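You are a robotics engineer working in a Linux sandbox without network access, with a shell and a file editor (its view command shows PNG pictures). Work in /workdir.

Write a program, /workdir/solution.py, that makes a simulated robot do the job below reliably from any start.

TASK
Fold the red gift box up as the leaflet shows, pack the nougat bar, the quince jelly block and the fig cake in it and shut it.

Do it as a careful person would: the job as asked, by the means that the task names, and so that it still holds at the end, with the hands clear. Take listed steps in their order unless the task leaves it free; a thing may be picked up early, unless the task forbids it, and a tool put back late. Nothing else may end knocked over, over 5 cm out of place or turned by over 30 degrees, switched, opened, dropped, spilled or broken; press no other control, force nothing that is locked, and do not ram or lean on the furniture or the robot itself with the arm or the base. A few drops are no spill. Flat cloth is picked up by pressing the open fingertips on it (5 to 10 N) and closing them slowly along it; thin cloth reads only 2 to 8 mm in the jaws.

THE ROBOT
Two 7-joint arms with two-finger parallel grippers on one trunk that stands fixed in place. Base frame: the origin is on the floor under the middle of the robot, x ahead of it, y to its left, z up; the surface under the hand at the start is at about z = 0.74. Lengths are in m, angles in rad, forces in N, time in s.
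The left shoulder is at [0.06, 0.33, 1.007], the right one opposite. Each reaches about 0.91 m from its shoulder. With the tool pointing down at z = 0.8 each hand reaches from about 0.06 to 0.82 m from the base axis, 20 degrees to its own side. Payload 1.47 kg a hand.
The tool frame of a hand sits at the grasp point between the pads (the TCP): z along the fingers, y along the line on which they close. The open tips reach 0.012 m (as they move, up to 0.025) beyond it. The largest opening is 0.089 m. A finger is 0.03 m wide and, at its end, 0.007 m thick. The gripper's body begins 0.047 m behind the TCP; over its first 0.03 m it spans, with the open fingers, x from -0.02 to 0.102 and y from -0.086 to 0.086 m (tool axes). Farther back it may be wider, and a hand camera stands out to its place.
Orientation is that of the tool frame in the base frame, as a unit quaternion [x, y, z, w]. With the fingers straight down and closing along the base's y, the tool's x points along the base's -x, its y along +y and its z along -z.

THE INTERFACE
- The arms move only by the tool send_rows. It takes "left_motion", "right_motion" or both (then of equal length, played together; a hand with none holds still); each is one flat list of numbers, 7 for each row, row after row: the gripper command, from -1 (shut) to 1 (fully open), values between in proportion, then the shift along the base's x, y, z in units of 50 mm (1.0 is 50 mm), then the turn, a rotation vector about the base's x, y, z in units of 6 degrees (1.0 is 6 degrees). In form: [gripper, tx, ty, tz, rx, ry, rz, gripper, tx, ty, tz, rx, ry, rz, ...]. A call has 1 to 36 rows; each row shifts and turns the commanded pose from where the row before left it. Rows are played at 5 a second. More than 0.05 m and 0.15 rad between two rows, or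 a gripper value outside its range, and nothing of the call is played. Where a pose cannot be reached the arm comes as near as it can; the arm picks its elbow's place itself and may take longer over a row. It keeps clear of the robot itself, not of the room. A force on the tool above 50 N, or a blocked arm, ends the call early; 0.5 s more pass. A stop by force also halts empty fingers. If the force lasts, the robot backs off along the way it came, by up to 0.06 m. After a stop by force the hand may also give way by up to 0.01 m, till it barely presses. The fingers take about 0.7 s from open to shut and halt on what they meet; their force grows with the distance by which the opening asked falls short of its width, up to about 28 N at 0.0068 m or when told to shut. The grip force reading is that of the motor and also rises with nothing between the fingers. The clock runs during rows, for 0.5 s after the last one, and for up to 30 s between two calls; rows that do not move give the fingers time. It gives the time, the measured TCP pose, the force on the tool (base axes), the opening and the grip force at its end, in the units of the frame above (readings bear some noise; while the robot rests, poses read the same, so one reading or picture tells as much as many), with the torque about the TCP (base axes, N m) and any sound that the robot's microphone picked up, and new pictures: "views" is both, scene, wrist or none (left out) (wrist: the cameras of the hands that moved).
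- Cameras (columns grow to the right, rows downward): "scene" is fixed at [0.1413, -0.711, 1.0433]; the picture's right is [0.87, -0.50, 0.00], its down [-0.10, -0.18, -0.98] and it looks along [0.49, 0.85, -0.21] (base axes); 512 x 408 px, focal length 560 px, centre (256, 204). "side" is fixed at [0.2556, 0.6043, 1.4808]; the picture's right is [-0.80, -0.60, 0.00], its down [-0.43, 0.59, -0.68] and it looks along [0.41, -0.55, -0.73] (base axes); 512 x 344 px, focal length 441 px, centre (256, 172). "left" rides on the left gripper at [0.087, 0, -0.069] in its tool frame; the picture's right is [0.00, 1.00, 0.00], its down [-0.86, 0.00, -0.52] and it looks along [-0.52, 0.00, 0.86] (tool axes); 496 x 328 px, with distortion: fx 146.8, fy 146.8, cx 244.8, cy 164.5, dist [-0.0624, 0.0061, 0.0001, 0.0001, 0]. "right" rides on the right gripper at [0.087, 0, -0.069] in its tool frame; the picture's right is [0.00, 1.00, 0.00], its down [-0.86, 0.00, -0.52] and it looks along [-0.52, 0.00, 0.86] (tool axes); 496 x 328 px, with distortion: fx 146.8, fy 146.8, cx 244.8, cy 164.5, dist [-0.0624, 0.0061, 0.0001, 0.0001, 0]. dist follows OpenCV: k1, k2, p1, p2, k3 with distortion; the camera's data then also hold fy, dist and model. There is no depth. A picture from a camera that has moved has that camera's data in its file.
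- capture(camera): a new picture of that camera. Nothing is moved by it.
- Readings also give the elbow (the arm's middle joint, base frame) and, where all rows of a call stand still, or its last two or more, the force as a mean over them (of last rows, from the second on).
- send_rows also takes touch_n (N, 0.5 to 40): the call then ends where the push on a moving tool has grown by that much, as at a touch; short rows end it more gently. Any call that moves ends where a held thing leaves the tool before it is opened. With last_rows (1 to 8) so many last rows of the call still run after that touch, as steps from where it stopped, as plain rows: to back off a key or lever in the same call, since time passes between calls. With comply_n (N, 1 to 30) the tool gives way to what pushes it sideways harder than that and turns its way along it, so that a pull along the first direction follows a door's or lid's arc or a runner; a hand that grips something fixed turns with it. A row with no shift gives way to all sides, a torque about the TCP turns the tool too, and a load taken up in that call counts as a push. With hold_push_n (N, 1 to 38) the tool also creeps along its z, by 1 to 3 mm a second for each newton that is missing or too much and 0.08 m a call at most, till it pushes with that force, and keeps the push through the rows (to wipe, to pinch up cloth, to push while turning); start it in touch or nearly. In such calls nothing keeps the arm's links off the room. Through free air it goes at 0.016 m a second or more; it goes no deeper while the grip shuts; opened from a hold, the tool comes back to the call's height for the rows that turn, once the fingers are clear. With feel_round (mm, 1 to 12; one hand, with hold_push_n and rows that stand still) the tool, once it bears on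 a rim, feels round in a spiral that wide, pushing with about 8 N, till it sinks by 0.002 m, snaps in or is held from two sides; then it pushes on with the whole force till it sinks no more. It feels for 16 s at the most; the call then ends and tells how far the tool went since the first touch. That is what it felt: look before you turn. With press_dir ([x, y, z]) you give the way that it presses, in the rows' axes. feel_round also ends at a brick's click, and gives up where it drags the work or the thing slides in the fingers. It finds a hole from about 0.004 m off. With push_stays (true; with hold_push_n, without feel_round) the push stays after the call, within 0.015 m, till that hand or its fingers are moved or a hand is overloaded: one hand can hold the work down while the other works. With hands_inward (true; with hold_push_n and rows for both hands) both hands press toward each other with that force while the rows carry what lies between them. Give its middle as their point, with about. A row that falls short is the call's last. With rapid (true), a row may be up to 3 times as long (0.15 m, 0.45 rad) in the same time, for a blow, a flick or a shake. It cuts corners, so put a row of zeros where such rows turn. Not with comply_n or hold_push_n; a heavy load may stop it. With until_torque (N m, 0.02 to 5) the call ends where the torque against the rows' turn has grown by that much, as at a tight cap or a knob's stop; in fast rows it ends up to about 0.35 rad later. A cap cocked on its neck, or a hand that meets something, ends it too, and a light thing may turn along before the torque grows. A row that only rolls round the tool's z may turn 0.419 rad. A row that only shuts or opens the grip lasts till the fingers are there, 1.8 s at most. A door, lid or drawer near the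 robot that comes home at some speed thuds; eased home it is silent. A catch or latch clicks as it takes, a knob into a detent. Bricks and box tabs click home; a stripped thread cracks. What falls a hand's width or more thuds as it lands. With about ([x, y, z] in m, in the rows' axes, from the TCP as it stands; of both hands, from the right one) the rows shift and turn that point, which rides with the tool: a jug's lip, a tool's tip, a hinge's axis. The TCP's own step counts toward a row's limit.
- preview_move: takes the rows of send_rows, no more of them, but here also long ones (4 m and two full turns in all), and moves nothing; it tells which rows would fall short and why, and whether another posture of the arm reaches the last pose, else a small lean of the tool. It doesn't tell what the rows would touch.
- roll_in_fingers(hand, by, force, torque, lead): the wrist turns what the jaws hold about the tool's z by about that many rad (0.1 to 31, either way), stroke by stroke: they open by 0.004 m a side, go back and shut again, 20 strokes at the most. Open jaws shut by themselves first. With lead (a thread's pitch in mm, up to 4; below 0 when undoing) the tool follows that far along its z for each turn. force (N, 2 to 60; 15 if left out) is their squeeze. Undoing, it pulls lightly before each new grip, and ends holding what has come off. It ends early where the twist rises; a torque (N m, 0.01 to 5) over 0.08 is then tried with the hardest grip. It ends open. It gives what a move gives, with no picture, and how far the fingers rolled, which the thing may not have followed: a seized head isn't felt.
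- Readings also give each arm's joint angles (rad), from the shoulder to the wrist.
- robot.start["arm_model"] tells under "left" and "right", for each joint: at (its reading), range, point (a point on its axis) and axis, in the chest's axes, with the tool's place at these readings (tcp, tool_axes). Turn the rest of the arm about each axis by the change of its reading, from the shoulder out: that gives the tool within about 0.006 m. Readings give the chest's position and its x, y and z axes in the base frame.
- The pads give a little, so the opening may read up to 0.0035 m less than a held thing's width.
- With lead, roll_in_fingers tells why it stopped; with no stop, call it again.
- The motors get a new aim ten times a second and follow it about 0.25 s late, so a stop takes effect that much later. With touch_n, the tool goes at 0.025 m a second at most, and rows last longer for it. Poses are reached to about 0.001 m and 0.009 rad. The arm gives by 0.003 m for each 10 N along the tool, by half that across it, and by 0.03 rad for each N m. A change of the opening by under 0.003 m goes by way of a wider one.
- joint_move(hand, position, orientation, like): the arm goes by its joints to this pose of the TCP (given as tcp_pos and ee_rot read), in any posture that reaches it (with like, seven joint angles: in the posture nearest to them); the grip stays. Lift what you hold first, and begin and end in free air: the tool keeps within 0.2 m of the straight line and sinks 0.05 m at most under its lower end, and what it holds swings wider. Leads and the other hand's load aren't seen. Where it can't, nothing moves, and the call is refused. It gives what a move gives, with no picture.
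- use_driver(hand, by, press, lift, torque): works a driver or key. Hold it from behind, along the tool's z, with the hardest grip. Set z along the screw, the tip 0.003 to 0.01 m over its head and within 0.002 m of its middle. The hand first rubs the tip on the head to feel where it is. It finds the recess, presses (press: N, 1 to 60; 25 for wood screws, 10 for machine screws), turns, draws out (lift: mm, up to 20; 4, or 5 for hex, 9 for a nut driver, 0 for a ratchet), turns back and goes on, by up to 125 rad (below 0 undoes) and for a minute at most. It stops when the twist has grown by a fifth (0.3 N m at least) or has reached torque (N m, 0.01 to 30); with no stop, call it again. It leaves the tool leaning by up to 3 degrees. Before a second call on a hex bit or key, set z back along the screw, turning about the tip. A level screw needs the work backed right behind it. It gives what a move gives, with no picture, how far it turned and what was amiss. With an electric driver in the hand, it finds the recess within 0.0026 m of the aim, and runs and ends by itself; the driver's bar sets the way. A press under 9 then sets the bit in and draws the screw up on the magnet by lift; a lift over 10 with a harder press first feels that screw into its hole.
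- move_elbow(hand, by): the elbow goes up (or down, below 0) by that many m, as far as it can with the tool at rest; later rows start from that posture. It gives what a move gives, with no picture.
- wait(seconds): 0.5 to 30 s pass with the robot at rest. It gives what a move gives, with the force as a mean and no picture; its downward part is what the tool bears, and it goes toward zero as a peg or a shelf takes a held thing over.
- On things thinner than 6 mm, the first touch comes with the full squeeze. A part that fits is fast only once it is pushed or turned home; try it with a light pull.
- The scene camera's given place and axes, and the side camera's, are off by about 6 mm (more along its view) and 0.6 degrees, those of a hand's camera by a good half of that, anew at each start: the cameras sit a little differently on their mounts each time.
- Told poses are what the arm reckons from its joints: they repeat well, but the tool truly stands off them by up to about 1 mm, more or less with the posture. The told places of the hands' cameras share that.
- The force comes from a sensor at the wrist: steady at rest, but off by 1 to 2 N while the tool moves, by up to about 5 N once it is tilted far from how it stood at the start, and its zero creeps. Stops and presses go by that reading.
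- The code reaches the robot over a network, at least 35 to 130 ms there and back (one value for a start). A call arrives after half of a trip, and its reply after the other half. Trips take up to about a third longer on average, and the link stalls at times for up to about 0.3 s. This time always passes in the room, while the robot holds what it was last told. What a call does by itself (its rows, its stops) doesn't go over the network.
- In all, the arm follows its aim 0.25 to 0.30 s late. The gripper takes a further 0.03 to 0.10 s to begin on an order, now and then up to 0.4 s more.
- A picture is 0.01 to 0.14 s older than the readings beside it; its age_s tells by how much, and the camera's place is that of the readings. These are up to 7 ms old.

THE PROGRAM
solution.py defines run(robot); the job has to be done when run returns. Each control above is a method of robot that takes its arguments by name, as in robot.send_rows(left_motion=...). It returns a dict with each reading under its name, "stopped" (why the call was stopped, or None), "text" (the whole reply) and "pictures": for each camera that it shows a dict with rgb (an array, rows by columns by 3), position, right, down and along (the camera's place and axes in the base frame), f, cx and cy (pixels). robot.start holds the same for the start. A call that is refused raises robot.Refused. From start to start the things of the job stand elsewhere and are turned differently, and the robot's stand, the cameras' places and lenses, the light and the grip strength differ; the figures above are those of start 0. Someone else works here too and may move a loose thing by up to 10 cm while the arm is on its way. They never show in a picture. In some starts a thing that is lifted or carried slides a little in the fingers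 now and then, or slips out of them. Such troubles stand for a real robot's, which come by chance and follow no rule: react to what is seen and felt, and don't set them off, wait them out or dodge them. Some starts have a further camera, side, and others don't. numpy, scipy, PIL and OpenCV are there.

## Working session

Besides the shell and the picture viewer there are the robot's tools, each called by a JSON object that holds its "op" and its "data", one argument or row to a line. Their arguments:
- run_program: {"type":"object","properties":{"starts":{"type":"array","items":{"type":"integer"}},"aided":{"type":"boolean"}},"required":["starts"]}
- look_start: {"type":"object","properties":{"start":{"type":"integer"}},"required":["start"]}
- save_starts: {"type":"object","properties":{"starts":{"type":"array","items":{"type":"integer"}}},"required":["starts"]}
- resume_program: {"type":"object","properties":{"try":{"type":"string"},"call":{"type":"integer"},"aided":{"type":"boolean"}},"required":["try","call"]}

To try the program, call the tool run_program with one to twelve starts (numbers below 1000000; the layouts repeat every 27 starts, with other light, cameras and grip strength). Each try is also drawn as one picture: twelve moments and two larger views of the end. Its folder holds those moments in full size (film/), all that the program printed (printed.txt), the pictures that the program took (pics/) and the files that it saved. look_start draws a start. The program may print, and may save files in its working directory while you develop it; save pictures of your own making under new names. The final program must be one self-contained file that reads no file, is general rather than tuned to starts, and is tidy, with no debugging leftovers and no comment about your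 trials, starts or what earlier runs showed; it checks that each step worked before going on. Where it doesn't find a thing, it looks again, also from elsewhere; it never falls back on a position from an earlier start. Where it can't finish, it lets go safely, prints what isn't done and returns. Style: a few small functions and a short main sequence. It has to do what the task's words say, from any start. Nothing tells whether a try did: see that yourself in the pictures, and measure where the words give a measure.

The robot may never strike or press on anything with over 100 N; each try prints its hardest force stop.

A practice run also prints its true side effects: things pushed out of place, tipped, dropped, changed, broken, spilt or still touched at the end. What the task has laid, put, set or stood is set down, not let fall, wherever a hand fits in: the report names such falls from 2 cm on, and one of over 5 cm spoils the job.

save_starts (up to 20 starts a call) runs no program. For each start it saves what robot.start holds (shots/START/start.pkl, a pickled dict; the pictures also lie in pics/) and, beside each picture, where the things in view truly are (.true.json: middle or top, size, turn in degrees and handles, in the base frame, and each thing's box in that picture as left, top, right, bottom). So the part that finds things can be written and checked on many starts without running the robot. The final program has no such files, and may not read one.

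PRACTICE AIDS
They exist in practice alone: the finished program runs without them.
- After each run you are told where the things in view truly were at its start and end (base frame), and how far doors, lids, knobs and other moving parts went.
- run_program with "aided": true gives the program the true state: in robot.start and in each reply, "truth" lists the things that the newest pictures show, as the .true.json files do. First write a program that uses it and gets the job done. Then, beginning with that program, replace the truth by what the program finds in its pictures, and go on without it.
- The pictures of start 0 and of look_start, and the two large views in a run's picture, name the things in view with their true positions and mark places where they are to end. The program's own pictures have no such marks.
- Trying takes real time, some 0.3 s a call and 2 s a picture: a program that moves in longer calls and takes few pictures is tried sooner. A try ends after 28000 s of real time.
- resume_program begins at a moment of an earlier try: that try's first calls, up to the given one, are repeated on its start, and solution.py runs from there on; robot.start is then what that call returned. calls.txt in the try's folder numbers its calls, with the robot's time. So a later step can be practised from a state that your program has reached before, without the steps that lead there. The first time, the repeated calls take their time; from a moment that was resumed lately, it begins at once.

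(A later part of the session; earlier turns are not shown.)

```bash
cd /workdir && cat src/carry.py dev/h.py
```

```text
from steps import *

BULK = np.array(block((-47, 24), (-30, 30), [-110]) + block((-16, 16), (-85, 85), [-60]) + list(HOUSING))
LIFT = 45


def stretch(hand, pose):
    """How far the wrist is from the shoulder."""
    return np.linalg.norm(pose[:3] + attitude(pose).apply([0, 0, -270]) - [*shoulder(hand.side), 1007])


class Grasp:
    """A way to take a sweet: along its length (0) or width (1), with the hand pitched toward its camera."""

    def __init__(self, hand, box, table, name, jaws, pitch, depth=13):
        self.hand, self.box, self.table, self.name = hand, box, table, name
        self.jaws, self.pitch, self.width = jaws, pitch, SWEETS[name][jaws]
        self.z = max(SWEET_HIGH - depth, 3 + PAD * abs(sd(pitch)))

    def pose(self, place, above=0):
        return Frame(*place).pose([0, 0, self.z + above], (self.pitch, 0), 270, (0, 0, tip_reach(self.width)))

    def strain(self, place):
        """How ill it suits the arm and the surroundings; the place's third figure is the camera's bearing."""
        pose = self.pose(place)
        bulk = (pose[:3] + attitude(pose).apply(BULK))[:, :2]
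        tips = rectangle(place, (30, self.width + 34))
        box = np.linalg.norm(bulk[:, None] - self.box.raised()[:, :2], axis=2).min(initial=99)
        others = np.linalg.norm(tips[:, None] - self.table.rims(self.name), axis=2).min(initial=99)
        turn = (180 - place[2]) * self.hand.side
        return (max(stretch(self.hand, pose) - 670, 0) + 2 * max(-turn, turn - 300, 0) + abs(self.pitch) / 3 + 3 * max(35 - box, 0)
                + 3 * max(15 - others, 0) + 20 * self.table.cluttered(bulk))

    def aim(self, place):
        """The best of the bearings at which the jaws fit a sweet at this place, and its strain."""
        first = (place[2] + 90 * (1 - self.jaws)) % 180
        return min(((self.strain(p), p) for p in (np.r_[place[:2], first + 180 * k] for k in range(-2, 4))), key=lambda pair: pair[0])

    def take(self):
        """Looks at the sweet twice on the way down, takes it gently and lifts it; False if it was not there or is not held."""
        hand, table = self.hand, self.table
        aim = self.aim(table.sweets[self.name])[1]
        hand.rise(self.box.raised()[:, 2].max(initial=TABLE + 100) - TABLE + 25)
        hand.go(np.r_[self.pose(aim)[:2], hand.pose[2], self.pose(aim)[3:]], gap=OPEN)
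        for above in 120, 50:
            hand.fly(self.pose(aim, above), rest=1)
            place = table.spot(self.name, [View(hand)])
            if place is None or np.linalg.norm(place[:2] - aim[:2]) > 20:
                return False
            aim = np.r_[place[:2], aim[2] + wrap(place[2] + 90 * (1 - self.jaws) - aim[2], 180)]
        hand.go(self.pose(aim, 20), gap=self.width + 20, rest=1)
        if hand.touch(self.pose(aim), 3, 3):
            return False
        hand.go(gap=self.width + 3, rest=2)
        hand.go(gap=self.width - 1.25, rest=3)
        hand.loaded = True
        return self.carry(self.pose(aim, LIFT), step=10)

    def carry(self, *way, step=20):
        """Moves on with the sweet; if it is lost on the way, it is looked for where the hand then is."""
        held = self.hand.go(*way, step=step) and self.hand.read('grasp_force') > 0.8
        self.table.sweets[self.name][:2] = self.hand.pose[:2]
        return held

    def let_go(self, wider=20):
        self.hand.loaded = False
        self.hand.go(gap=self.width + wider, rest=3)

    def shift(self, goal):
        aim = self.aim(goal)[1]
        if self.take() and self.carry(self.pose(aim, LIFT)) and self.carry(self.pose(aim, 1), step=8):
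            self.table.sweets[self.name] = goal
        self.let_go()
        self.hand.rise(90)

    def lay_in(self, lean, turn, way, wider):
        """Carries the sweet round the side of the box and lowers it along the way, as far as the hand fits."""
        hand, box = self.hand, self.box

        def pose(q):
            return box.of(hand).pose(q, lean, turn, (0, 0, tip_reach(self.width)))

        x, y, _ = hand.where(box.of(hand))
        outside = [np.r_[box.of(hand).point([*q, 0])[:2], hand.pose[2:]] for q in [(max(x, 240), y), (240, -30)]]
        if not self.carry(*outside, pose([240, -30, self.z + LIFT]), pose([170, *way[0][1:]])):
            return self.let_go()
        box.measure(hand)
        if not self.carry(*map(pose, way[:-1]), step=15):
            return self.let_go(wider)
        hand.touch(pose(way[-1]), 7, 2)
        LOG('laid', hand.where(box.of(hand), (0, 0, tip_reach(self.width))), hand.read('wrist_force'))
        self.let_go(wider)
        hand.go(*map(pose, way[-2::-1]), pose(np.add(way[0], [0, -10, 30])), step=15, rest=1)
        box.measure(hand)
        self.table.spot(self.name, box.views)


def best(grasps, *places):
    return min(((sum(grasp.aim(place)[0] for place in places), grasp) for grasp in grasps), key=lambda pair: pair[0])


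def shift(hand, box, table, name, goal):
    grasps = [Grasp(hand, box, table, name, jaws, pitch, 11) for jaws in (1, 0) for pitch in range(-36, 37, 12) if SWEETS[name][jaws] < 60]
    best(grasps, table.sweets[name], goal)[1].shift(goal)


def packed(box, place):
    return place is not None and (np.abs((place[:2] - box.place[:2]) @ spin(box.place[2])) < [65, 42]).all()


def pack(rig, box, table, name):
    """The bar lies along the front; the two small sweets lie behind it, left and right of the middle."""
    place = table.seek(rig, name)
    hand, bar = rig.nearest(place - box.place), SWEETS[name][0] > 60
    grasps = [Grasp(hand, box, table, name, 1, pitch, 8) for pitch in (-12, 0, 12, 20)] if bar else [Grasp(hand, box, table, name, 0, 16)]
    strain, grasp = best(grasps, place)
    LOG('pack', name, hand.name, strain, grasp.pitch)
    small = [box.of(hand).local([*other[:2], 0])[0] for key, other in table.sweets.items() if SWEETS[key][0] < 60 and packed(box, other)]
    x = -33 if sum(small) > 0 else 33
    if packed(box, place):
        return True
    if strain > 35:
        shift(hand, box, table, name, np.r_[box.of(hand).point([200, -15, 0])[:2], box.place[2]])
    elif not grasp.take():
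        grasp.let_go()
    elif bar:
        grasp.lay_in((grasp.pitch, 0), 270, [(0, -45, 90), (0, -22, 78), (0, -17, 66), (0, -17, 20)], 6)
    else:
        grasp.lay_in((-12 * np.sign(x), -16), 0, [(x, -10, 90), (x * 0.8, -5, 60), (x * 0.9, 21, 35), (x, 21, 25), (x, 21, 14)], 7)
    stand_by(hand, box)
    return packed(box, table.sweets[name])


def stand_by(hand, box):
    """Takes the hand up and to its own side of the box."""
    hand.rise(130)
    x, y, _ = hand.where(box.of(hand))
    hand.go(np.r_[box.of(hand).point([max(x, 220), y, 200]), 0, 0, hand.pose[5]])


def corner_pose(hand, place, corner, clear, z):
    """The shut fingers in an inner corner of the blank's outline; far out, the hand leans toward the robot."""
    c, s = abs(sd(place[2])), abs(cd(place[2]))
    x, y = place[:2] + spin(place[2]) @ (corner * (np.array([122 + PAD * c + FINGER * s, 47 + PAD * s + FINGER * c]) + clear))
    lean = np.clip((np.linalg.norm([x, y] - shoulder(hand.side)) - 650) / 4, 0, 25)
    return ROOM.of(hand).pose([-y * hand.side, x, z], (0, -lean), 270, (0, 0, TIP + FINGER * sd(lean)))


def slide(rig, box, table, goal):
    """Cages the blank between two opposite inner corners of its outline and slides it, a quarter turn at the most."""
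    quarter = (box.place[2] + np.clip(goal[2] - box.place[2], -4, 4)) // 90
    goal = np.r_[goal[:2], np.clip(goal[2], 90 * quarter, 90 * quarter + 90)]
    corner = np.array([1, -1 if quarter % 2 else 1])
    corner = corner * np.sign((spin(box.place[2]) @ (corner * [137, 62]))[1])

    def cage(place, clear, heights):
        return [corner_pose(hand, place, -hand.side * corner, clear, z) for hand, z in zip(rig.hands, np.resize(heights, 2))]

    rig.both([cage(box.place, 8, 150), cage(box.place, 8, 70)], rest=1)
    if box.measure(*rig.hands) < 20:
        rig.both([cage(box.place, 8, 15), cage(box.place, 8, 5)], step=12)
        felt = [hand.where(ROOM)[2] - 1 - FINGER * sd(abs(pose[3])) if hand.touch(pose) else 0.9 for hand, pose in zip(rig.hands, cage(box.place, 8, -3))]
        LOG('felt', *felt)
        way = table.route(box.place, goal)
        if max(felt) < 1 and rig.both([cage(place, 2, felt) for place in way] + [cage(way[-1], 7, felt)], step=10):
            box.state[:3] = way[-1]
    rig.both([[np.r_[hand.pose[:2], TABLE + 175, hand.pose[3:]] for hand in rig.hands]], rest=1)
    box.measure(*rig.hands)
# development harness: logs estimates against the truth, can overrule them, checkpoints stages
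import sys; sys.path.insert(0,'/workdir/src')
import builtins, pickle, os, glob, traceback, copy, time
import core, see, top, steps, carry, main
from main import *
_log=open('log.txt','w')
def log(*a):
    builtins.print(f'[{P.n}]',*[np.round(x,1).tolist() if isinstance(x,np.ndarray) else (round(float(x),1) if isinstance(x,(float,np.floating)) else x) for x in a],file=_log,flush=True)
for m in (core,see,top,steps,carry,main): m.LOG=log
SH={c:''.join(w[0] for w in c.split()) if len(c.split())>2 else c.split()[0] if c[:4] not in('left','righ') else c[0]+'wing' for c in CREASES}
T={}; FRESH=set(); SAVED=[]; OPT={'cheat':0,'sweet':0,'save':1}
def note(r):
    for t in r.get('truth') or []:
        n=t['name'].replace('red gift box ','').replace('tuck flap','tuck').replace('lid wing','wing'); T[n]=t; FRESH.add(n)
class Proxy:
    n=0
    def __getattr__(s,name):
        def call(**kw):
            try: r=getattr(s.robot,name)(**kw)
            except s.Refused as e: s.n+=1; log('REFUSED',name,str(e)[:200]); raise
            s.n+=1; note(r); st=r.get('stopped')
            if st and 'as much as was asked' not in st: log('STOP',st[:110],np.array(r['left_wrist_force']),np.array(r['right_wrist_force']))
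            if r.get('heard'): log('HEARD',r['heard'])
            for l in r['text'].split('\n'):
                if 'reach' in l or 'short' in l: log('NOTE',l[:170])
            return r
        return call
P=Proxy()
def true_place(n): t=T[n]; return np.r_[np.array(t['centre'][:2])*1000,t['yaw']]
def true_state(est):
    s=est.copy(); s[:3]=true_place('red gift box'); s[2]=est[2]+wrap(s[2]-est[2])
    for k,c in enumerate(CREASES):
        if c in FRESH and 'now' in T[c]: s[3+k]=T[c]['now']
    return s
def slim(v):
    v=copy.copy(v); v.rgb=v.rgb.astype('u1'); v.lens={k:x for k,x in v.lens.items() if k!='rgb'}; del v.chroma,v.red; return v
def save(kind,*a):
    if OPT['save']:
        with open('views.pkl','ab') as f: pickle.dump((kind,P.n,*a),f)
_measure=Box.measure; shown={}
def measure(box,*hands,**kw):
    FRESH.clear(); prior=box.state.copy(); t0=time.process_time(); r=_measure(box,*hands,**kw)
    if not T:
        log('look',box.place,round(box.share,2),' '.join(f'{SH[c]}={box[c]:.0f}' for c in CREASES if abs(box[c]-prior[3+CREASES.index(c)])>2)); save('box',[slim(v) for v in box.views],prior,box.doubt.copy(),None); return r
    s=true_state(box.state); o=[]
    for k,c in enumerate(CREASES):
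        if abs(s[3+k]-shown.get(c,0))>2.5 or abs(s[3+k]-box[c])>5: o.append(f'{SH[c]}={s[3+k]:.0f}'+(f'({box[c]:.0f})' if abs(s[3+k]-box[c])>2 else '')); shown[c]=s[3+k]
    log(''.join(h.name[0] for h in hands),np.round(s[:3]).astype(int).tolist(),'err',box.place-s[:3],f'{box.share:.2f}',*o,f"tilt {T['red gift box']['tilt']}" if T['red gift box']['tilt']>1 else '')
    save('box',[slim(v) for v in box.views],prior,box.doubt.copy(),s)
    if OPT['cheat']: box.state=s; return np.linalg.norm((s-prior)[:3]*[1,1,2])
    return r
Box.measure=measure
_spot=Table.spot
def spot(table,name,views,*a,**kw):
    prior=table.sweets[name].copy(); p=_spot(table,name,views,*a,**kw); t=true_place(name) if name in T else None
    save('sweet',[slim(v) for v in views],name,prior,t)
    log('spot',name[:3],p if t is None else t,'' if t is None else None if p is None else np.r_[(p-t)[:2],wrap(p[2]-t[2],180)])
    if OPT['sweet']: p=table.sweets[name]=t
    return p
Table.spot=spot
def peek(hand,tag):
    if not T or not OPT.get('peek',1): return
    FRESH.clear(); P.capture(camera='scene'); t=T['red gift box']; fr=Frame(*true_place('red gift box'),hand.side)
    log('peek',tag,*[f"{SH[c]}={T[c]['now']:.0f}" for c in ('front wall','back wall','lid','tuck','left wing','right wing') if c in FRESH],hand.read('wrist_force'),hand.read('grasp_force'),np.round(true_place('red gift box')),t['tilt'])
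for m in (core,see,top,steps,carry,main): m.PEEK=peek
def traced(mod,name,show=None):
    f=getattr(mod,name)
    def g(*a,**k):
        n=P.n; r=f(*a,**k); log(name,f'from {n}','' if r is None else r,*(show(*a,**k) if show else [])); return r
    if isinstance(mod,type): setattr(mod,name,g)
    else:
        for m in (steps,carry,main):
            if getattr(m,name,None) is f: setattr(m,name,g)
def begin(robot,**opt):
    OPT.update(opt); P.robot=robot; P.start=robot.start; P.Refused=robot.Refused; note(robot.start); return Rig(P)
def checkpoint(rig,box,table):
    b=copy.copy(box); b.views=None
    pickle.dump((b,table,[(h.pose,h.gap,h.mount,h.wood,h.loaded) for h in rig.hands]),open(f'ck{P.n}.pkl','wb'))
def restore(rig,run,n):
    box,table,hs=pickle.load(open(glob.glob(f'/workdir/runs/{run}*/ck{n}.pkl')[0],'rb')); P.n=n
    for h,k in zip(rig.hands,hs): h.pose,h.gap,h.mount,h.wood,h.loaded=k
    return box,table
def play(robot,first=0,last=99,resume=None,**opt):
    rig=begin(robot,**opt)
    try:
        if resume: box,table=restore(rig,*resume)
        else:
            views=survey(rig); box=Box(rig,views); table=Table(views,box.place)
            save('survey',[slim(v) for v in views],{n:true_place(n) for n in [*SWEETS,'red gift box'] if n in T})
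            if T:
                log('survey',true_place('red gift box'),box.place-true_place('red gift box'),*[None if p is None else np.round(np.r_[(p-true_place(n))[:2],wrap(p[2]-true_place(n)[2],180)]) for n,p in table.sweets.items()])
                if OPT['sweet']: table.sweets={n:true_place(n) for n in SWEETS}
        for stage in main.STAGES[first:last]:
            checkpoint(rig,box,table); log('==',stage.__name__,rig.reply['t']); stage(rig,box,table)
        checkpoint(rig,box,table); log('== end',rig.reply['t'])
    except Exception as e: log(traceback.format_exc()[-700:])
```

```bash
cd /workdir && ls -d runs/051*; for d in runs/051*; do echo "#### $d"; cut -c1-200 $d/log.txt | grep -v NOTE | head -75; done
```

```text
runs/051_start0
runs/051_start1
runs/051_start2
runs/051_start4
#### runs/051_start0
[14] survey [572.0, 85.0, -66.0] [0.8, 0.2, 0.3] [0.0, 0.0, -1.0] [0.0, 0.0, 0.0] [0.0, 0.0, 4.0]
[14] == make_room 16.1
[14] front 320.0 [470.0, 85.2, -90.0]
[19] spot qui [456.0, -127.0, -152.0] [0.8, -0.2, 0.2]
[22] spot qui [456.0, -127.0, -152.0] [1.0, 0.2, -0.5]
[27] take from 14 True r 1 0 27.5 38.0 2.4
[34] lr [572, 85, -66] err [0.6, 1.2, 0.1] 0.91 
[37] felt -0.5 -1.0
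[41] lr [472, 85, -88] err [0.7, 0.0, -0.1] 0.97 
[41] == fold_long_walls 70.5
[50] l [474, 86, -88] err [-0.2, 0.7, 0.1] 0.99 
[63] l [473, 86, -87] err [0.8, 0.9, -0.4] 0.97 tuck=18 
[76] l [476, 86, -88] err [-0.7, -0.2, -0.6] 0.96 front=20 
[92] l [474, 85, -89] err [0.3, -0.2, -0.5] 0.97 front=84 
[106] l [473, 85, -89] err [-0.9, -0.5, -0.3] 0.80 back=87(84) rbe=-10(-0) 
[107] == fold_sides 243.2
[110] r [473, 84, -89] err [-1.6, 0.4, 0.2] 0.67 lid=2(8) rbe=-10(-0) lbe=-10(0) 
[118] l [456, 85, -91] err [-1.2, -0.5, 0.1] 0.82 front=88(90) rbe=-10(-0) lbe=-0 
[126] pinch 11.6 0.1 [-0.6, 2.4, -2.3]
[131] l [457, 86, -91] err [-0.5, -1.0, 0.1] 0.78 rbe=-10(-0) lfe=96(93) 
[138] pinch 10.4 1.4 [-0.6, 2.0, -2.1]
[143] l [458, 86, -91] err [-1.3, -0.7, 0.3] 0.84 rbe=-10(-0) lbe=93 
[149] l [458, 86, -91] err [-1.8, -1.0, -0.1] 0.82 rbe=-0 lbe=97(93) 
[157] r [457, 87, -89] err [0.6, 0.2, -0.5] 0.85 
[165] pinch 12.5 0.8 [0.7, 0.6, 0.8]
[170] r [460, 86, -89] err [-0.9, 1.3, -0.3] 0.77 rfe=97(93) 
[177] pinch 10.7 0.8 [0.4, 0.0, 1.0]
[182] r [460, 86, -89] err [-0.5, 0.9, -0.2] 0.89 rbe=93 
[196] r [460, 88, -89] err [0.0, 1.4, -0.0] 0.92 rbe=97(93) riw=20 
[222] STOP stopped in row 3 (right hand): the held thing left the tool; the commanded pose is now the measured one [-1.0, 1.2, 16.3] [-0.5, 2.4, 0.8]
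[226] r [460, 86, -89] err [1.0, -6.6, -0.3] 0.59 back=84 rfe=89(92) rbe=89(93) row=90 rwt=90 riw=52(90) 
[231] r [458, 87, -88] err [-2.3, -6.7, -1.2] 0.67 front=91 row=52(90) rwt=49(90) riw=52(90) lbe=94 
[239] l [456, 91, -91] err [-0.5, -0.8, 0.1] 0.89 front=87 row=43(90) rwt=49(90) riw=52(90) 
[252] l [457, 90, -91] err [0.4, -1.0, 0.0] 0.83 row=43(90) rwt=49(90) riw=52(90) lbe=96(94) liw=22 
[269] HEARD click
[280] l [459, 92, -91] err [-0.6, -0.8, -0.0] 0.86 row=43(90) rwt=49(90) riw=51(90) lfe=89(92) lbe=94 low=90 lwt=90 liw=94(90) 
[283] == pack_sweets 664.8
[283] pack nougat bar right 0.0 0
[288] spot nou [510.0, -229.0, 87.0] [0.8, -1.0, -0.2]
[291] spot nou [510.0, -229.0, 87.0] [0.2, 1.2, -0.2]
[296] take from 283 True r 1 0 86.8 29.9 2.8
[298] r [459, 91, -90] err [58.0, 2.2, -36.2] 0.06 row=40(90) rwt=49(90) riw=52(90) lfe=92 lwt=85(90) liw=90 
[300] laid [-0.2, -17.1, 19.2] [0.0, 0.5, 0.3]
[303] r [512, 99, -107] err [3.0, -1.9, -5.3] 0.30 back=81 rbe=93 row=90 rwt=90 riw=51(90) lfe=89(92) lwt=85(90) liw=94(90) 
[303] spot nou [512.0, 102.0, -126.0] [-1.7, 0.5, -0.8]
[305] pack quince jelly block right 7.8 16
[311] spot qui [589.0, -190.0, -90.0] [-0.8, 0.5, 0.0]
[313] spot qui [589.0, -190.0, -90.0] [-1.2, 0.2, -5.0]
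[318] take from 305 True r 0 16 175.0 57.7 8.4
[320] r [512, 99, -107] err [1.3, 0.4, -0.7] 0.46 rbe=89(93) row=51(90) rwt=49(90) riw=51(90) lwt=85(90) liw=90 
[322] laid [61.7, 12.9, 63.3] [0.3, -0.1, 1.7]
[325] r [513, 97, -107] err [1.1, 0.2, -0.2] 0.51 rbe=98(93) row=51(90) rwt=55(90) riw=64(90) lfe=92 lwt=85(90) 
[325] spot qui [507.0, 42.0, -112.0] None
[359] ^^^^^^^^^^^^^^^^
  File "/workdir/src/core.py", line 22, in insist
    if not any(step() for _ in range(tries)):
           ~~~^^^^^^^^^^^^^^^^^^^^^^^^^^^^^^
  File "/workdir/src/core.py", line 22, in <genexpr>
    if not any(step() for _ in range(tries)):
               ~~~~^^
  File "/workdir/src/main.py", line 136, in <lambda>
    insist(f'packing the {name}', lambda: pack(rig, box, table, name), 7)
                                          ~~~~^^^^^^^^^^^^^^^^^^^^^^^
  File "/workdir/src/carry.py", line 113, in pack
    place = table.seek(rig, name)
  File "/workdir/src/top.py", line 139, in seek
    raise Unfinished(f'finding the {name}')
core.Unfinished: finding the quince jelly block

#### runs/051_start1
[0] tuck 112
[14] survey [476.0, 35.0, 149.0] [0.8, 0.7, -0.5] [1.0, 0.0, 0.0] [-0.0, 0.0, -1.0] [2.0, 0.0, 0.0]
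[14] == make_room 14.2
[14] front 320.0 [470.0, 70.0, -90.0]
[19] spot nou [412.0, -255.0, 139.0] [0.8, -1.2, -1.5]
[22] spot nou [412.0, -255.0, 139.0] [1.5, -1.8, 0.2]
[27] take from 14 True r 1 0 -40.8 30.0 3.0
[34] lr [476, 35, -211] err [-0.1, 0.8, -0.5] 0.83 
[37] felt -1.0 -0.5
[41] lr [468, 71, -181] err [-0.1, 0.1, -0.2] 0.93 
[44] lr [468, 71, -181] err [1.1, 0.2, -0.2] 0.82 
[47] felt -0.7 0.9
[52] lr [474, 59, -98] err [1.1, 0.8, 0.1] 0.91 
[55] lr [474, 59, -98] err [1.0, 1.5, 0.1] 0.82 
[58] felt -0.9 -0.8
[62] lr [472, 71, -92] err [0.1, 0.3, -0.3] 0.94 
[62] == fold_long_walls 98.8
[71] l [472, 72, -92] err [1.0, 1.1, -0.3] 0.98 
[84] l [471, 71, -91] err [0.2, 1.8, -0.3] 0.94 tuck=15 
[97] l [473, 71, -92] err [-0.2, 0.8, -0.1] 0.94 front=21 
[113] l [472, 69, -93] err [0.9, 0.7, 0.2] 0.95 front=84 
[120] STOP stopped in row 14 (left hand): the force on the tool passed its limit at 50 N (the readings are from after the [-0.9, -0.4, 5.3] [-0.5, -0.3, 1.3]
[127] l [451, 67, -85] err [-6.5, 2.8, -2.5] 0.38 front=87 back=55(86) lid=89(8) tuck=12 rfe=-10(0) 
[129] l [451, 67, -85] err [-0.9, 1.9, -0.5] 0.46 back=55(87) lid=89(8) rfe=-10(0) 
[130] == fold_sides 274.8
[133] r [451, 67, -85] err [2.1, -1.2, -0.8] 0.64 back=90 lid=89(9) rfe=-10(0) 
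[141] r [478, 69, -84] err [-13.6, -3.3, -1.2] 0.50 front=70(87) back=94 lid=89(11) tuck=-7(13) rfe=-9(0) lfe=-8(0) 
[149] r [537, 89, -79] err [5.1, -1.9, -1.1] 0.63 front=70(86) lid=11 tuck=-7(13) rfe=-6(0) lfe=-7(0) 
[151] r [537, 89, -79] err [1.4, -1.4, -0.1] 0.35 front=70(90) back=90 lid=89(9) tuck=-7(13) rfe=-6(0) lfe=-7(0) 
[159] l [461, 73, -91] err [1.3, 1.6, 0.2] 0.54 front=85 back=37(91) lid=138(16) tuck=19(13) rfe=-7(0) rwing=-5(-0) lfe=-7(0) 
[166] pinch 19.5 23.2 [2.8, 15.6, 0.9]
[171] l [461, 65, -92] err [1.5, 3.7, 0.0] 0.42 back=38(90) lid=138(17) tuck=25(13) rfe=-7(0) lfe=62(93) 
[178] pinch 13.5 6.0 [1.6, 10.0, 2.0]
[183] l [457, 62, -91] err [1.4, 2.2, -0.4] 0.42 back=43(92) lid=138(12) tuck=32(13) rfe=-7(0) lfe=62(93) lbe=93 lwing=-13(0) 
[189] l [468, 64, -90] err [1.4, 1.5, -0.1] 0.39 front=89 back=90 lid=11 tuck=13 rfe=-7(0) lfe=62(93) lbe=-1(93) lwing=-13(0) 
[197] r [457, 70, -89] err [1.8, -1.3, -0.7] 0.53 back=45(91) lid=138(11) tuck=33(13) rfe=-7(0) rwing=-0 lfe=62(93) lbe=-1(93) lwing=-13(0) 
[205] pinch 20.4 24.9 [4.2, -19.6, 3.0]
[210] r [459, 73, -89] err [1.7, -3.0, 0.2] 0.43 front=86(89) back=45(93) lid=138(11) tuck=33(13) rfe=62(93) lfe=62(93) lbe=-1(93) lwing=-13(0) 
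[217] pinch 12.0 0.1 [2.3, -9.4, 1.3]
[222] r [460, 73, -89] err [1.5, -2.9, 0.2] 0.38 back=22(92) lid=126(12) tuck=18(12) rfe=62(93) rbe=93 lfe=62(93) lbe=93 lwing=-12(0) 
[236] r [461, 73, -89] err [0.3, 0.3, 0.1] 0.61 back=21(89) lid=128(10) tuck=18(12) rfe=62(93) riw=19 lfe=62(93) lbe=-1(93) lwing=-12(0) 
[265] r [460, 69, -89] err [0.6, 0.8, -0.8] 0.36 back=41(85) lid=149(8) tuck=-54(12) rfe=51(93) rwing=-44(-0) rwt=90 riw=90 lfe=62(93) lbe=-1(93) lwing=-44(0) 
[283] r [458, 69, -89] err [1.0, 0.4, -1.0] 0.41 back=37(85) lid=153(7) tuck=-51(12) rfe=51(93) rwing=-0 lfe=62(93) lbe=-1(93) lwing=-54(0) 
[298] STOP stopped in row 4 (right hand): the held thing left the tool; the commanded pose is now the measured one [1.7, -2.2, 4.1] [-2.2, 1.4, 2.0]
[302] r [455, 69, -89] err [1.2, 1.4, -1.0] 0.35 back=39(84) lid=154(7) tuck=-56(12) rfe=51(93) lfe=62(93) lbe=-1(93) lwing=-58(0) 
[302] Traceback (most recent call last):
  File "/workdir/dev/h.py", line 94, in play
    checkpoint(rig,box,table); log('==',stage.__name__,rig.reply['t']); stage(rig,box,table)
                                                                        ~~~~~^^^^^^^^^^^^^^^
  File "/workdir/src/main.py", line 127, in fold_sides
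    fold_side(hand.other, box)
    ~~~~~~~~~^^^^^^^^^^^^^^^^^
  File "/workdir/src/main.py", line 116, in fold_side
    insist(f'locking the {hand.name} side wall', locked)
    ~~~~~~^^^^^^^^^^^^^^^^^^^^^^^^^^^^^^^^^^^^^^^^^^^^^^
  File "/workdir/src/core.py", line 23, in insist
    raise Unfinished(what)
core.Unfinished: locking the right side wall

#### runs/051_start2
[14] survey [569.0, -12.0, -90.0] [-0.5, -0.0, -0.1] [2.0, 0.0, 1.0] [-1.0, 2.0, 0.0] [-2.0, 1.0, 1.0]
[14] == make_room 20.1
[14] front 320.0 [470.0, -70.0, -90.0]
[19] spot nou [437.0, -216.0, 90.0] [0.8, 0.0, 0.8]
[22] spot nou [461.0, -281.0, 91.0] [1.2, -0.2, -1.0]
[22] take from 14 False r 1 0 90.8 88.9 0.0
[29] spot nou [461.0, -281.0, 91.0] [1.5, 0.2, -0.2]
[31] spot nou [461.0, -281.0, 91.0] [1.0, -1.0, -1.0]
[36] take from 24 True r 1 0 90.0 30.0 2.7
[43] lr [569, -12, -90] err [-0.7, 0.3, -0.3] 0.84 
[46] felt -1.4 -1.3
[50] lr [474, -70, -88] err [-0.1, 0.0, -0.3] 0.95 
[50] == fold_long_walls 83.5
[59] r [475, -71, -88] err [-0.5, -0.2, -0.1] 0.91 
[72] r [475, -71, -89] err [-1.2, -0.6, 0.4] 0.95 tuck=19 
[85] r [479, -71, -88] err [-1.2, 0.2, 0.5] 0.87 front=22 
[101] r [477, -70, -87] err [-0.6, -1.4, 0.4] 0.96 front=85 rfe=-4(0) lfe=-4(0) 
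[115] r [477, -70, -87] err [1.2, -1.4, -0.6] 0.75 back=86 rfe=-0 lbe=-7(-0) 
[116] == fold_sides 257.7
[119] l [476, -69, -87] err [-0.9, 0.9, -0.2] 0.72 rbe=-7(0) lbe=-7(-0) 
[127] r [455, -70, -89] err [0.5, -1.4, -0.2] 0.88 front=88 rfe=-4(-0) rbe=0 lbe=-7(-0) 
[135] pinch 11.7 0.5 [0.3, -1.2, 0.2]
[140] r [457, -71, -89] err [-0.7, -0.0, 0.4] 0.76 rfe=96(93) lbe=-7(-0) 
[147] pinch 12.9 1.4 [-0.5, -0.8, 0.3]
[152] r [457, -72, -89] err [-0.5, 0.2, 0.2] 0.82 rbe=93 lbe=-7(-0) 
[158] r [457, -72, -89] err [-1.0, -0.0, 0.5] 0.77 lbe=-0 
[166] l [456, -70, -91] err [-0.2, 0.3, 0.0] 0.84 
[174] pinch 12.1 0.6 [1.2, 0.8, 0.8]
[179] l [458, -70, -91] err [-0.8, -0.9, 0.1] 0.77 lfe=96(93) 
[186] pinch 12.5 1.3 [0.5, 0.5, 1.0]
[191] l [457, -70, -91] err [0.2, -0.5, 0.4] 0.82 lbe=93 
[205] l [457, -71, -91] err [-0.7, -1.4, -0.4] 0.89 lbe=90(93) liw=20 
[234] l [459, -68, -91] err [-0.5, 4.5, -0.1] 0.66 back=82(84) lfe=89(92) lbe=93 low=90 lwt=90 liw=53(90) 
[239] l [459, -68, -91] err [-2.5, 2.3, -0.2] 0.70 lbe=89(93) low=52(90) lwt=49(90) liw=53(90) 
[247] r [455, -72, -89] err [0.2, -0.8, -0.1] 0.90 low=43(90) lwt=49(90) liw=53(90) 
[260] r [457, -72, -89] err [-0.5, 1.6, -0.1] 0.95 riw=18 low=43(90) lwt=49(90) liw=53(90) 
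[283] HEARD click
[290] r [458, -73, -89] err [-1.7, 0.3, 1.0] 0.89 rfe=89(92) row=90 rwt=83(90) riw=96(90) low=43(90) lwt=49(90) liw=53(90) 
[293] == pack_sweets 680.9
[293] pack nougat bar right 2.5 0
[298] spot nou [599.0, -306.0, 0.0] [0.8, -1.8, -0.8]
[300] spot nou [599.0, -306.0, 0.0] [2.0, -1.0, -0.8]
[305] take from 293 True r 1 0 -0.8 30.0 2.8
[307] r [458, -72, -89] err [50.9, 16.5, -30.8] 0.85 back=85 rbe=89(94) rwt=83(90) riw=96(90) lfe=92 lbe=93 low=90 lwt=49(90) liw=53(90) 
[309] laid [-1.0, -18.4, 20.8] [-0.4, -0.1, 0.8]
[312] r [498, -61, -103] err [7.2, -3.0, -0.7] 0.54 back=80(86) rbe=94 rwt=83(90) riw=90 lfe=89(92) lbe=89(93) low=41(90) lwt=46(90) liw=51(90) 
[312] spot nou [506.0, -46.0, -122.0] None
[330] pack nougat bar left 82.5 0
[330] pack quince jelly block right 63.8 16
[335] spot qui [728.0, -229.0, 119.0] None
[335] take from 330 False r 1 -12 -60.8 88.9 0.0
[355] pack quince jelly block right 61.8 16
[360] spot qui [728.0, -229.0, 119.0] [-0.5, 0.5, -0.8]
[363] spot qui [728.0, -229.0, 119.0] [-0.2, -0.2, -9.0]
[368] take from 355 True r 1 0 110.0 37.8 3.3
[374] pack quince jelly block right 26.8 16
[379] spot qui [445.0, -254.0, -103.0] None
[379] take from 374 False r 0 16 -13.7 88.9 0.1
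[398] pack quince jelly block right 37.6 16
[403] spot qui [445.0, -254.0, -103.0] [-2.8, 0.8, -3.0]
[405] spot qui [445.0, -254.0, -103.0] [-1.8, 0.5, -0.2]
[410] take from 398 True r 1 -24 76.8 37.8 3.3
[416] pack quince jelly block right 26.8 16
[420] spot qui [444.0, -255.0, -104.0] None
[420] take from 416 False r 0 16 -13.6 88.9 0.1
[439] pack quince jelly block right 20.6 16
[444] spot qui [444.0, -255.0, -104.0] None
[444] take from 439 False r 0 16 -13.2 88.9 0.1
[463] pack quince jelly block right 29.5 16
[468] spot qui [444.0, -255.0, -104.0] None
[468] take from 463 False r 0 16 -16.5 88.9 0.0
[471] Traceback (most recent call last):
  File "/workdir/dev/h.py", line 94, in play
    checkpoint(rig,box,table); log('==',stage.__name__,rig.reply['t']); stage(rig,box,table)
                                                                        ~~~~~^^^^^^^^^^^^^^^
#### runs/051_start4
[0] tuck 112
[14] survey [561.0, -11.0, 18.0] [-1.0, 1.1, 0.6] [0.0, 1.0, 0.0] [-1.0, 2.0, 1.0] [-2.0, 3.0, -0.0]
[14] == make_room 15.0
[14] front 320.0 [470.0, -70.0, -90.0]
[19] spot nou [637.0, -190.0, 103.0] [0.2, 1.2, -1.2]
[21] spot nou [637.0, -190.0, 103.0] [0.5, 1.5, 0.2]
[26] take from 14 True r 1 0 103.2 29.9 3.1
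[35] spot qui [732.0, -157.0, 157.0] [0.0, 2.2, -0.2]
[38] spot qui [732.0, -157.0, 157.0] [-0.2, 1.2, 1.0]
[43] take from 30 True r 0 -12 68.0 56.1 2.4
[52] spot qui [729.0, -171.0, -180.0] [1.0, 1.5, 0.8]
[55] spot qui [729.0, -171.0, -180.0] [1.2, 0.2, 0.8]
[60] take from 47 True r 0 -12 90.8 56.1 2.8
[69] spot qui [730.0, -170.0, 180.0] [0.5, 1.2, 0.0]
[71] spot qui [730.0, -170.0, 180.0] [0.0, -0.2, -1.8]
[76] take from 64 True r 0 -12 88.2 56.1 2.1
[85] spot qui [730.0, -170.0, 179.0] [0.5, 1.5, 1.0]
[88] spot qui [730.0, -170.0, 179.0] [1.2, 0.2, -0.8]
[93] take from 80 True r 0 -12 88.2 56.1 2.8
[102] spot qui [731.0, -170.0, 179.0] [0.5, 1.2, 0.2]
[105] spot qui [731.0, -170.0, 179.0] [0.0, 1.2, -3.2]
[110] take from 97 True r 0 -12 85.8 56.1 3.0
[119] spot qui [730.0, -171.0, 180.0] [1.0, 1.2, -0.8]
[122] spot qui [730.0, -171.0, 180.0] [0.2, 0.2, -2.5]
[127] take from 114 True r 0 -12 87.5 56.1 2.0
[136] spot qui [730.0, -170.0, 180.0] [0.8, 1.2, 1.8]
[139] spot qui [730.0, -170.0, 180.0] [0.8, -0.8, -1.8]
[144] take from 131 True r 0 -12 88.2 56.1 2.5
[153] spot qui [730.0, -170.0, -180.0] [0.5, 1.8, 0.0]
[156] spot qui [730.0, -170.0, -180.0] [0.2, 0.2, -1.0]
[161] take from 148 True r 0 -12 89.0 56.1 2.3
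[170] spot qui [729.0, -171.0, 180.0] [1.0, 1.8, 0.0]
[173] spot qui [729.0, -171.0, 180.0] [0.2, 0.0, -3.2]
[178] take from 165 True r 0 -12 86.8 56.1 2.8
[182] ^^^
  File "/workdir/src/main.py", line 24, in make_room
    insist('sliding the box into reach', slid, 7)
    ~~~~~~^^^^^^^^^^^^^^^^^^^^^^^^^^^^^^^^^^^^^^^
  File "/workdir/src/core.py", line 22, in insist
    if not any(step() for _ in range(tries)):
           ~~~^^^^^^^^^^^^^^^^^^^^^^^^^^^^^^
  File "/workdir/src/core.py", line 22, in <genexpr>
    if not any(step() for _ in range(tries)):
               ~~~~^^
  File "/workdir/src/main.py", line 17, in slid
    insist('clearing a space for the box', parked, 10)
    ~~~~~~^^^^^^^^^^^^^^^^^^^^^^^^^^^^^^^^^^^^^^^^^^^^
  File "/workdir/src/core.py", line 23, in insist
    raise Unfinished(what)
core.Unfinished: clearing a space for the box
```

```bash
cd /workdir && ls runs/051_start0 runs/051_start0/film | head -40; sed -n 194,230p runs/051_start0/calls.txt | cut -c1-220; grep NOTE runs/051_start0/log.txt | cut -c1-200 | head -20; grep NOTE runs/051_start1/log.txt | cut -c1-200 | head; grep NOTE runs/051_start2/log.txt | cut -c1-200 | head -20
```

```text
runs/051_start0:
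calls.txt
ck107.pkl
ck14.pkl
ck283.pkl
ck41.pkl
film
film.png
log.txt
pics
printed.txt
solution.py
views.pkl

runs/051_start0/film:
00_0s.png
01_32s.png
02_68s.png
03_99s.png
04_128s.png
05_183s.png
06_256s.png
07_319s.png
08_402s.png
09_511s.png
10_671s.png
11_800s.png
194 471.6 s send_rows
195 473.7 s send_rows
196 473.8 s capture
197 476.2 s send_rows
198 477.0 s send_rows
199 478.4 s send_rows
200 484.6 s send_rows
201 488.2 s send_rows
202 493.1 s send_rows
203 494.8 s send_rows
204 496.2 s send_rows
205 497.6 s send_rows
206 499.2 s send_rows
207 502.8 s send_rows
208 510.7 s send_rows
209 512.3 s send_rows
210 513.1 s send_rows
211 518.5 s send_rows
212 522.2 s send_rows
213 523.9 s send_rows
214 524.9 s send_rows
215 525.9 s send_rows
216 527.5 s send_rows
217 528.5 s send_rows
218 530.1 s send_rows
219 531.2 s send_rows
220 532.8 s send_rows
221 533.8 s send_rows
222 535.0 s send_rows
223 536.8 s send_rows
224 538.8 s send_rows
225 546.6 s send_rows
226 546.7 s capture
227 548.8 s send_rows
228 551.0 s send_rows
229 553.6 s send_rows
230 555.0 s send_rows
[321] NOTE right hand out of reach, approached as far as the arm can: row 8 (row 8: joint 1 at its end (1 is at the shoulder); short by 0.008 m and 0.017 rad)
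[324] NOTE right hand out of reach, approached as far as the arm can: row 1 (row 1: joint 1 at its end (1 is at the shoulder); short by 0.012 m and 0.017 rad)
[326] NOTE right hand out of reach, approached as far as the arm can: row 1 (row 1: joint 1 at its end (1 is at the shoulder); short by 0.015 m and 0.0 rad)
[114] NOTE left hand out of reach, approached as far as the arm can: row 7 (row 7: joint 1 at its end (1 is at the shoulder); short by 0.02 m and 0.0 rad)
[125] NOTE left hand out of reach, approached as far as the arm can: row 5 (row 5: joint 1 at its end (1 is at the shoulder); short by 0.013 m and 0.0 rad)
[102] NOTE right hand out of reach, approached as far as the arm can: row 7 (row 7: the arm is stretched; short by 0.005 m and 0.0 rad)
[287] NOTE right hand out of reach, approached as far as the arm can: row 4 (row 4: joint 1, 7 at its end (1 is at the shoulder); short by 0.01 m and 0.035 rad)
[357] NOTE right hand out of reach, approached as far as the arm can: row 26 (row 26: the arm is stretched; short by 0.005 m and 0.07 rad)
```

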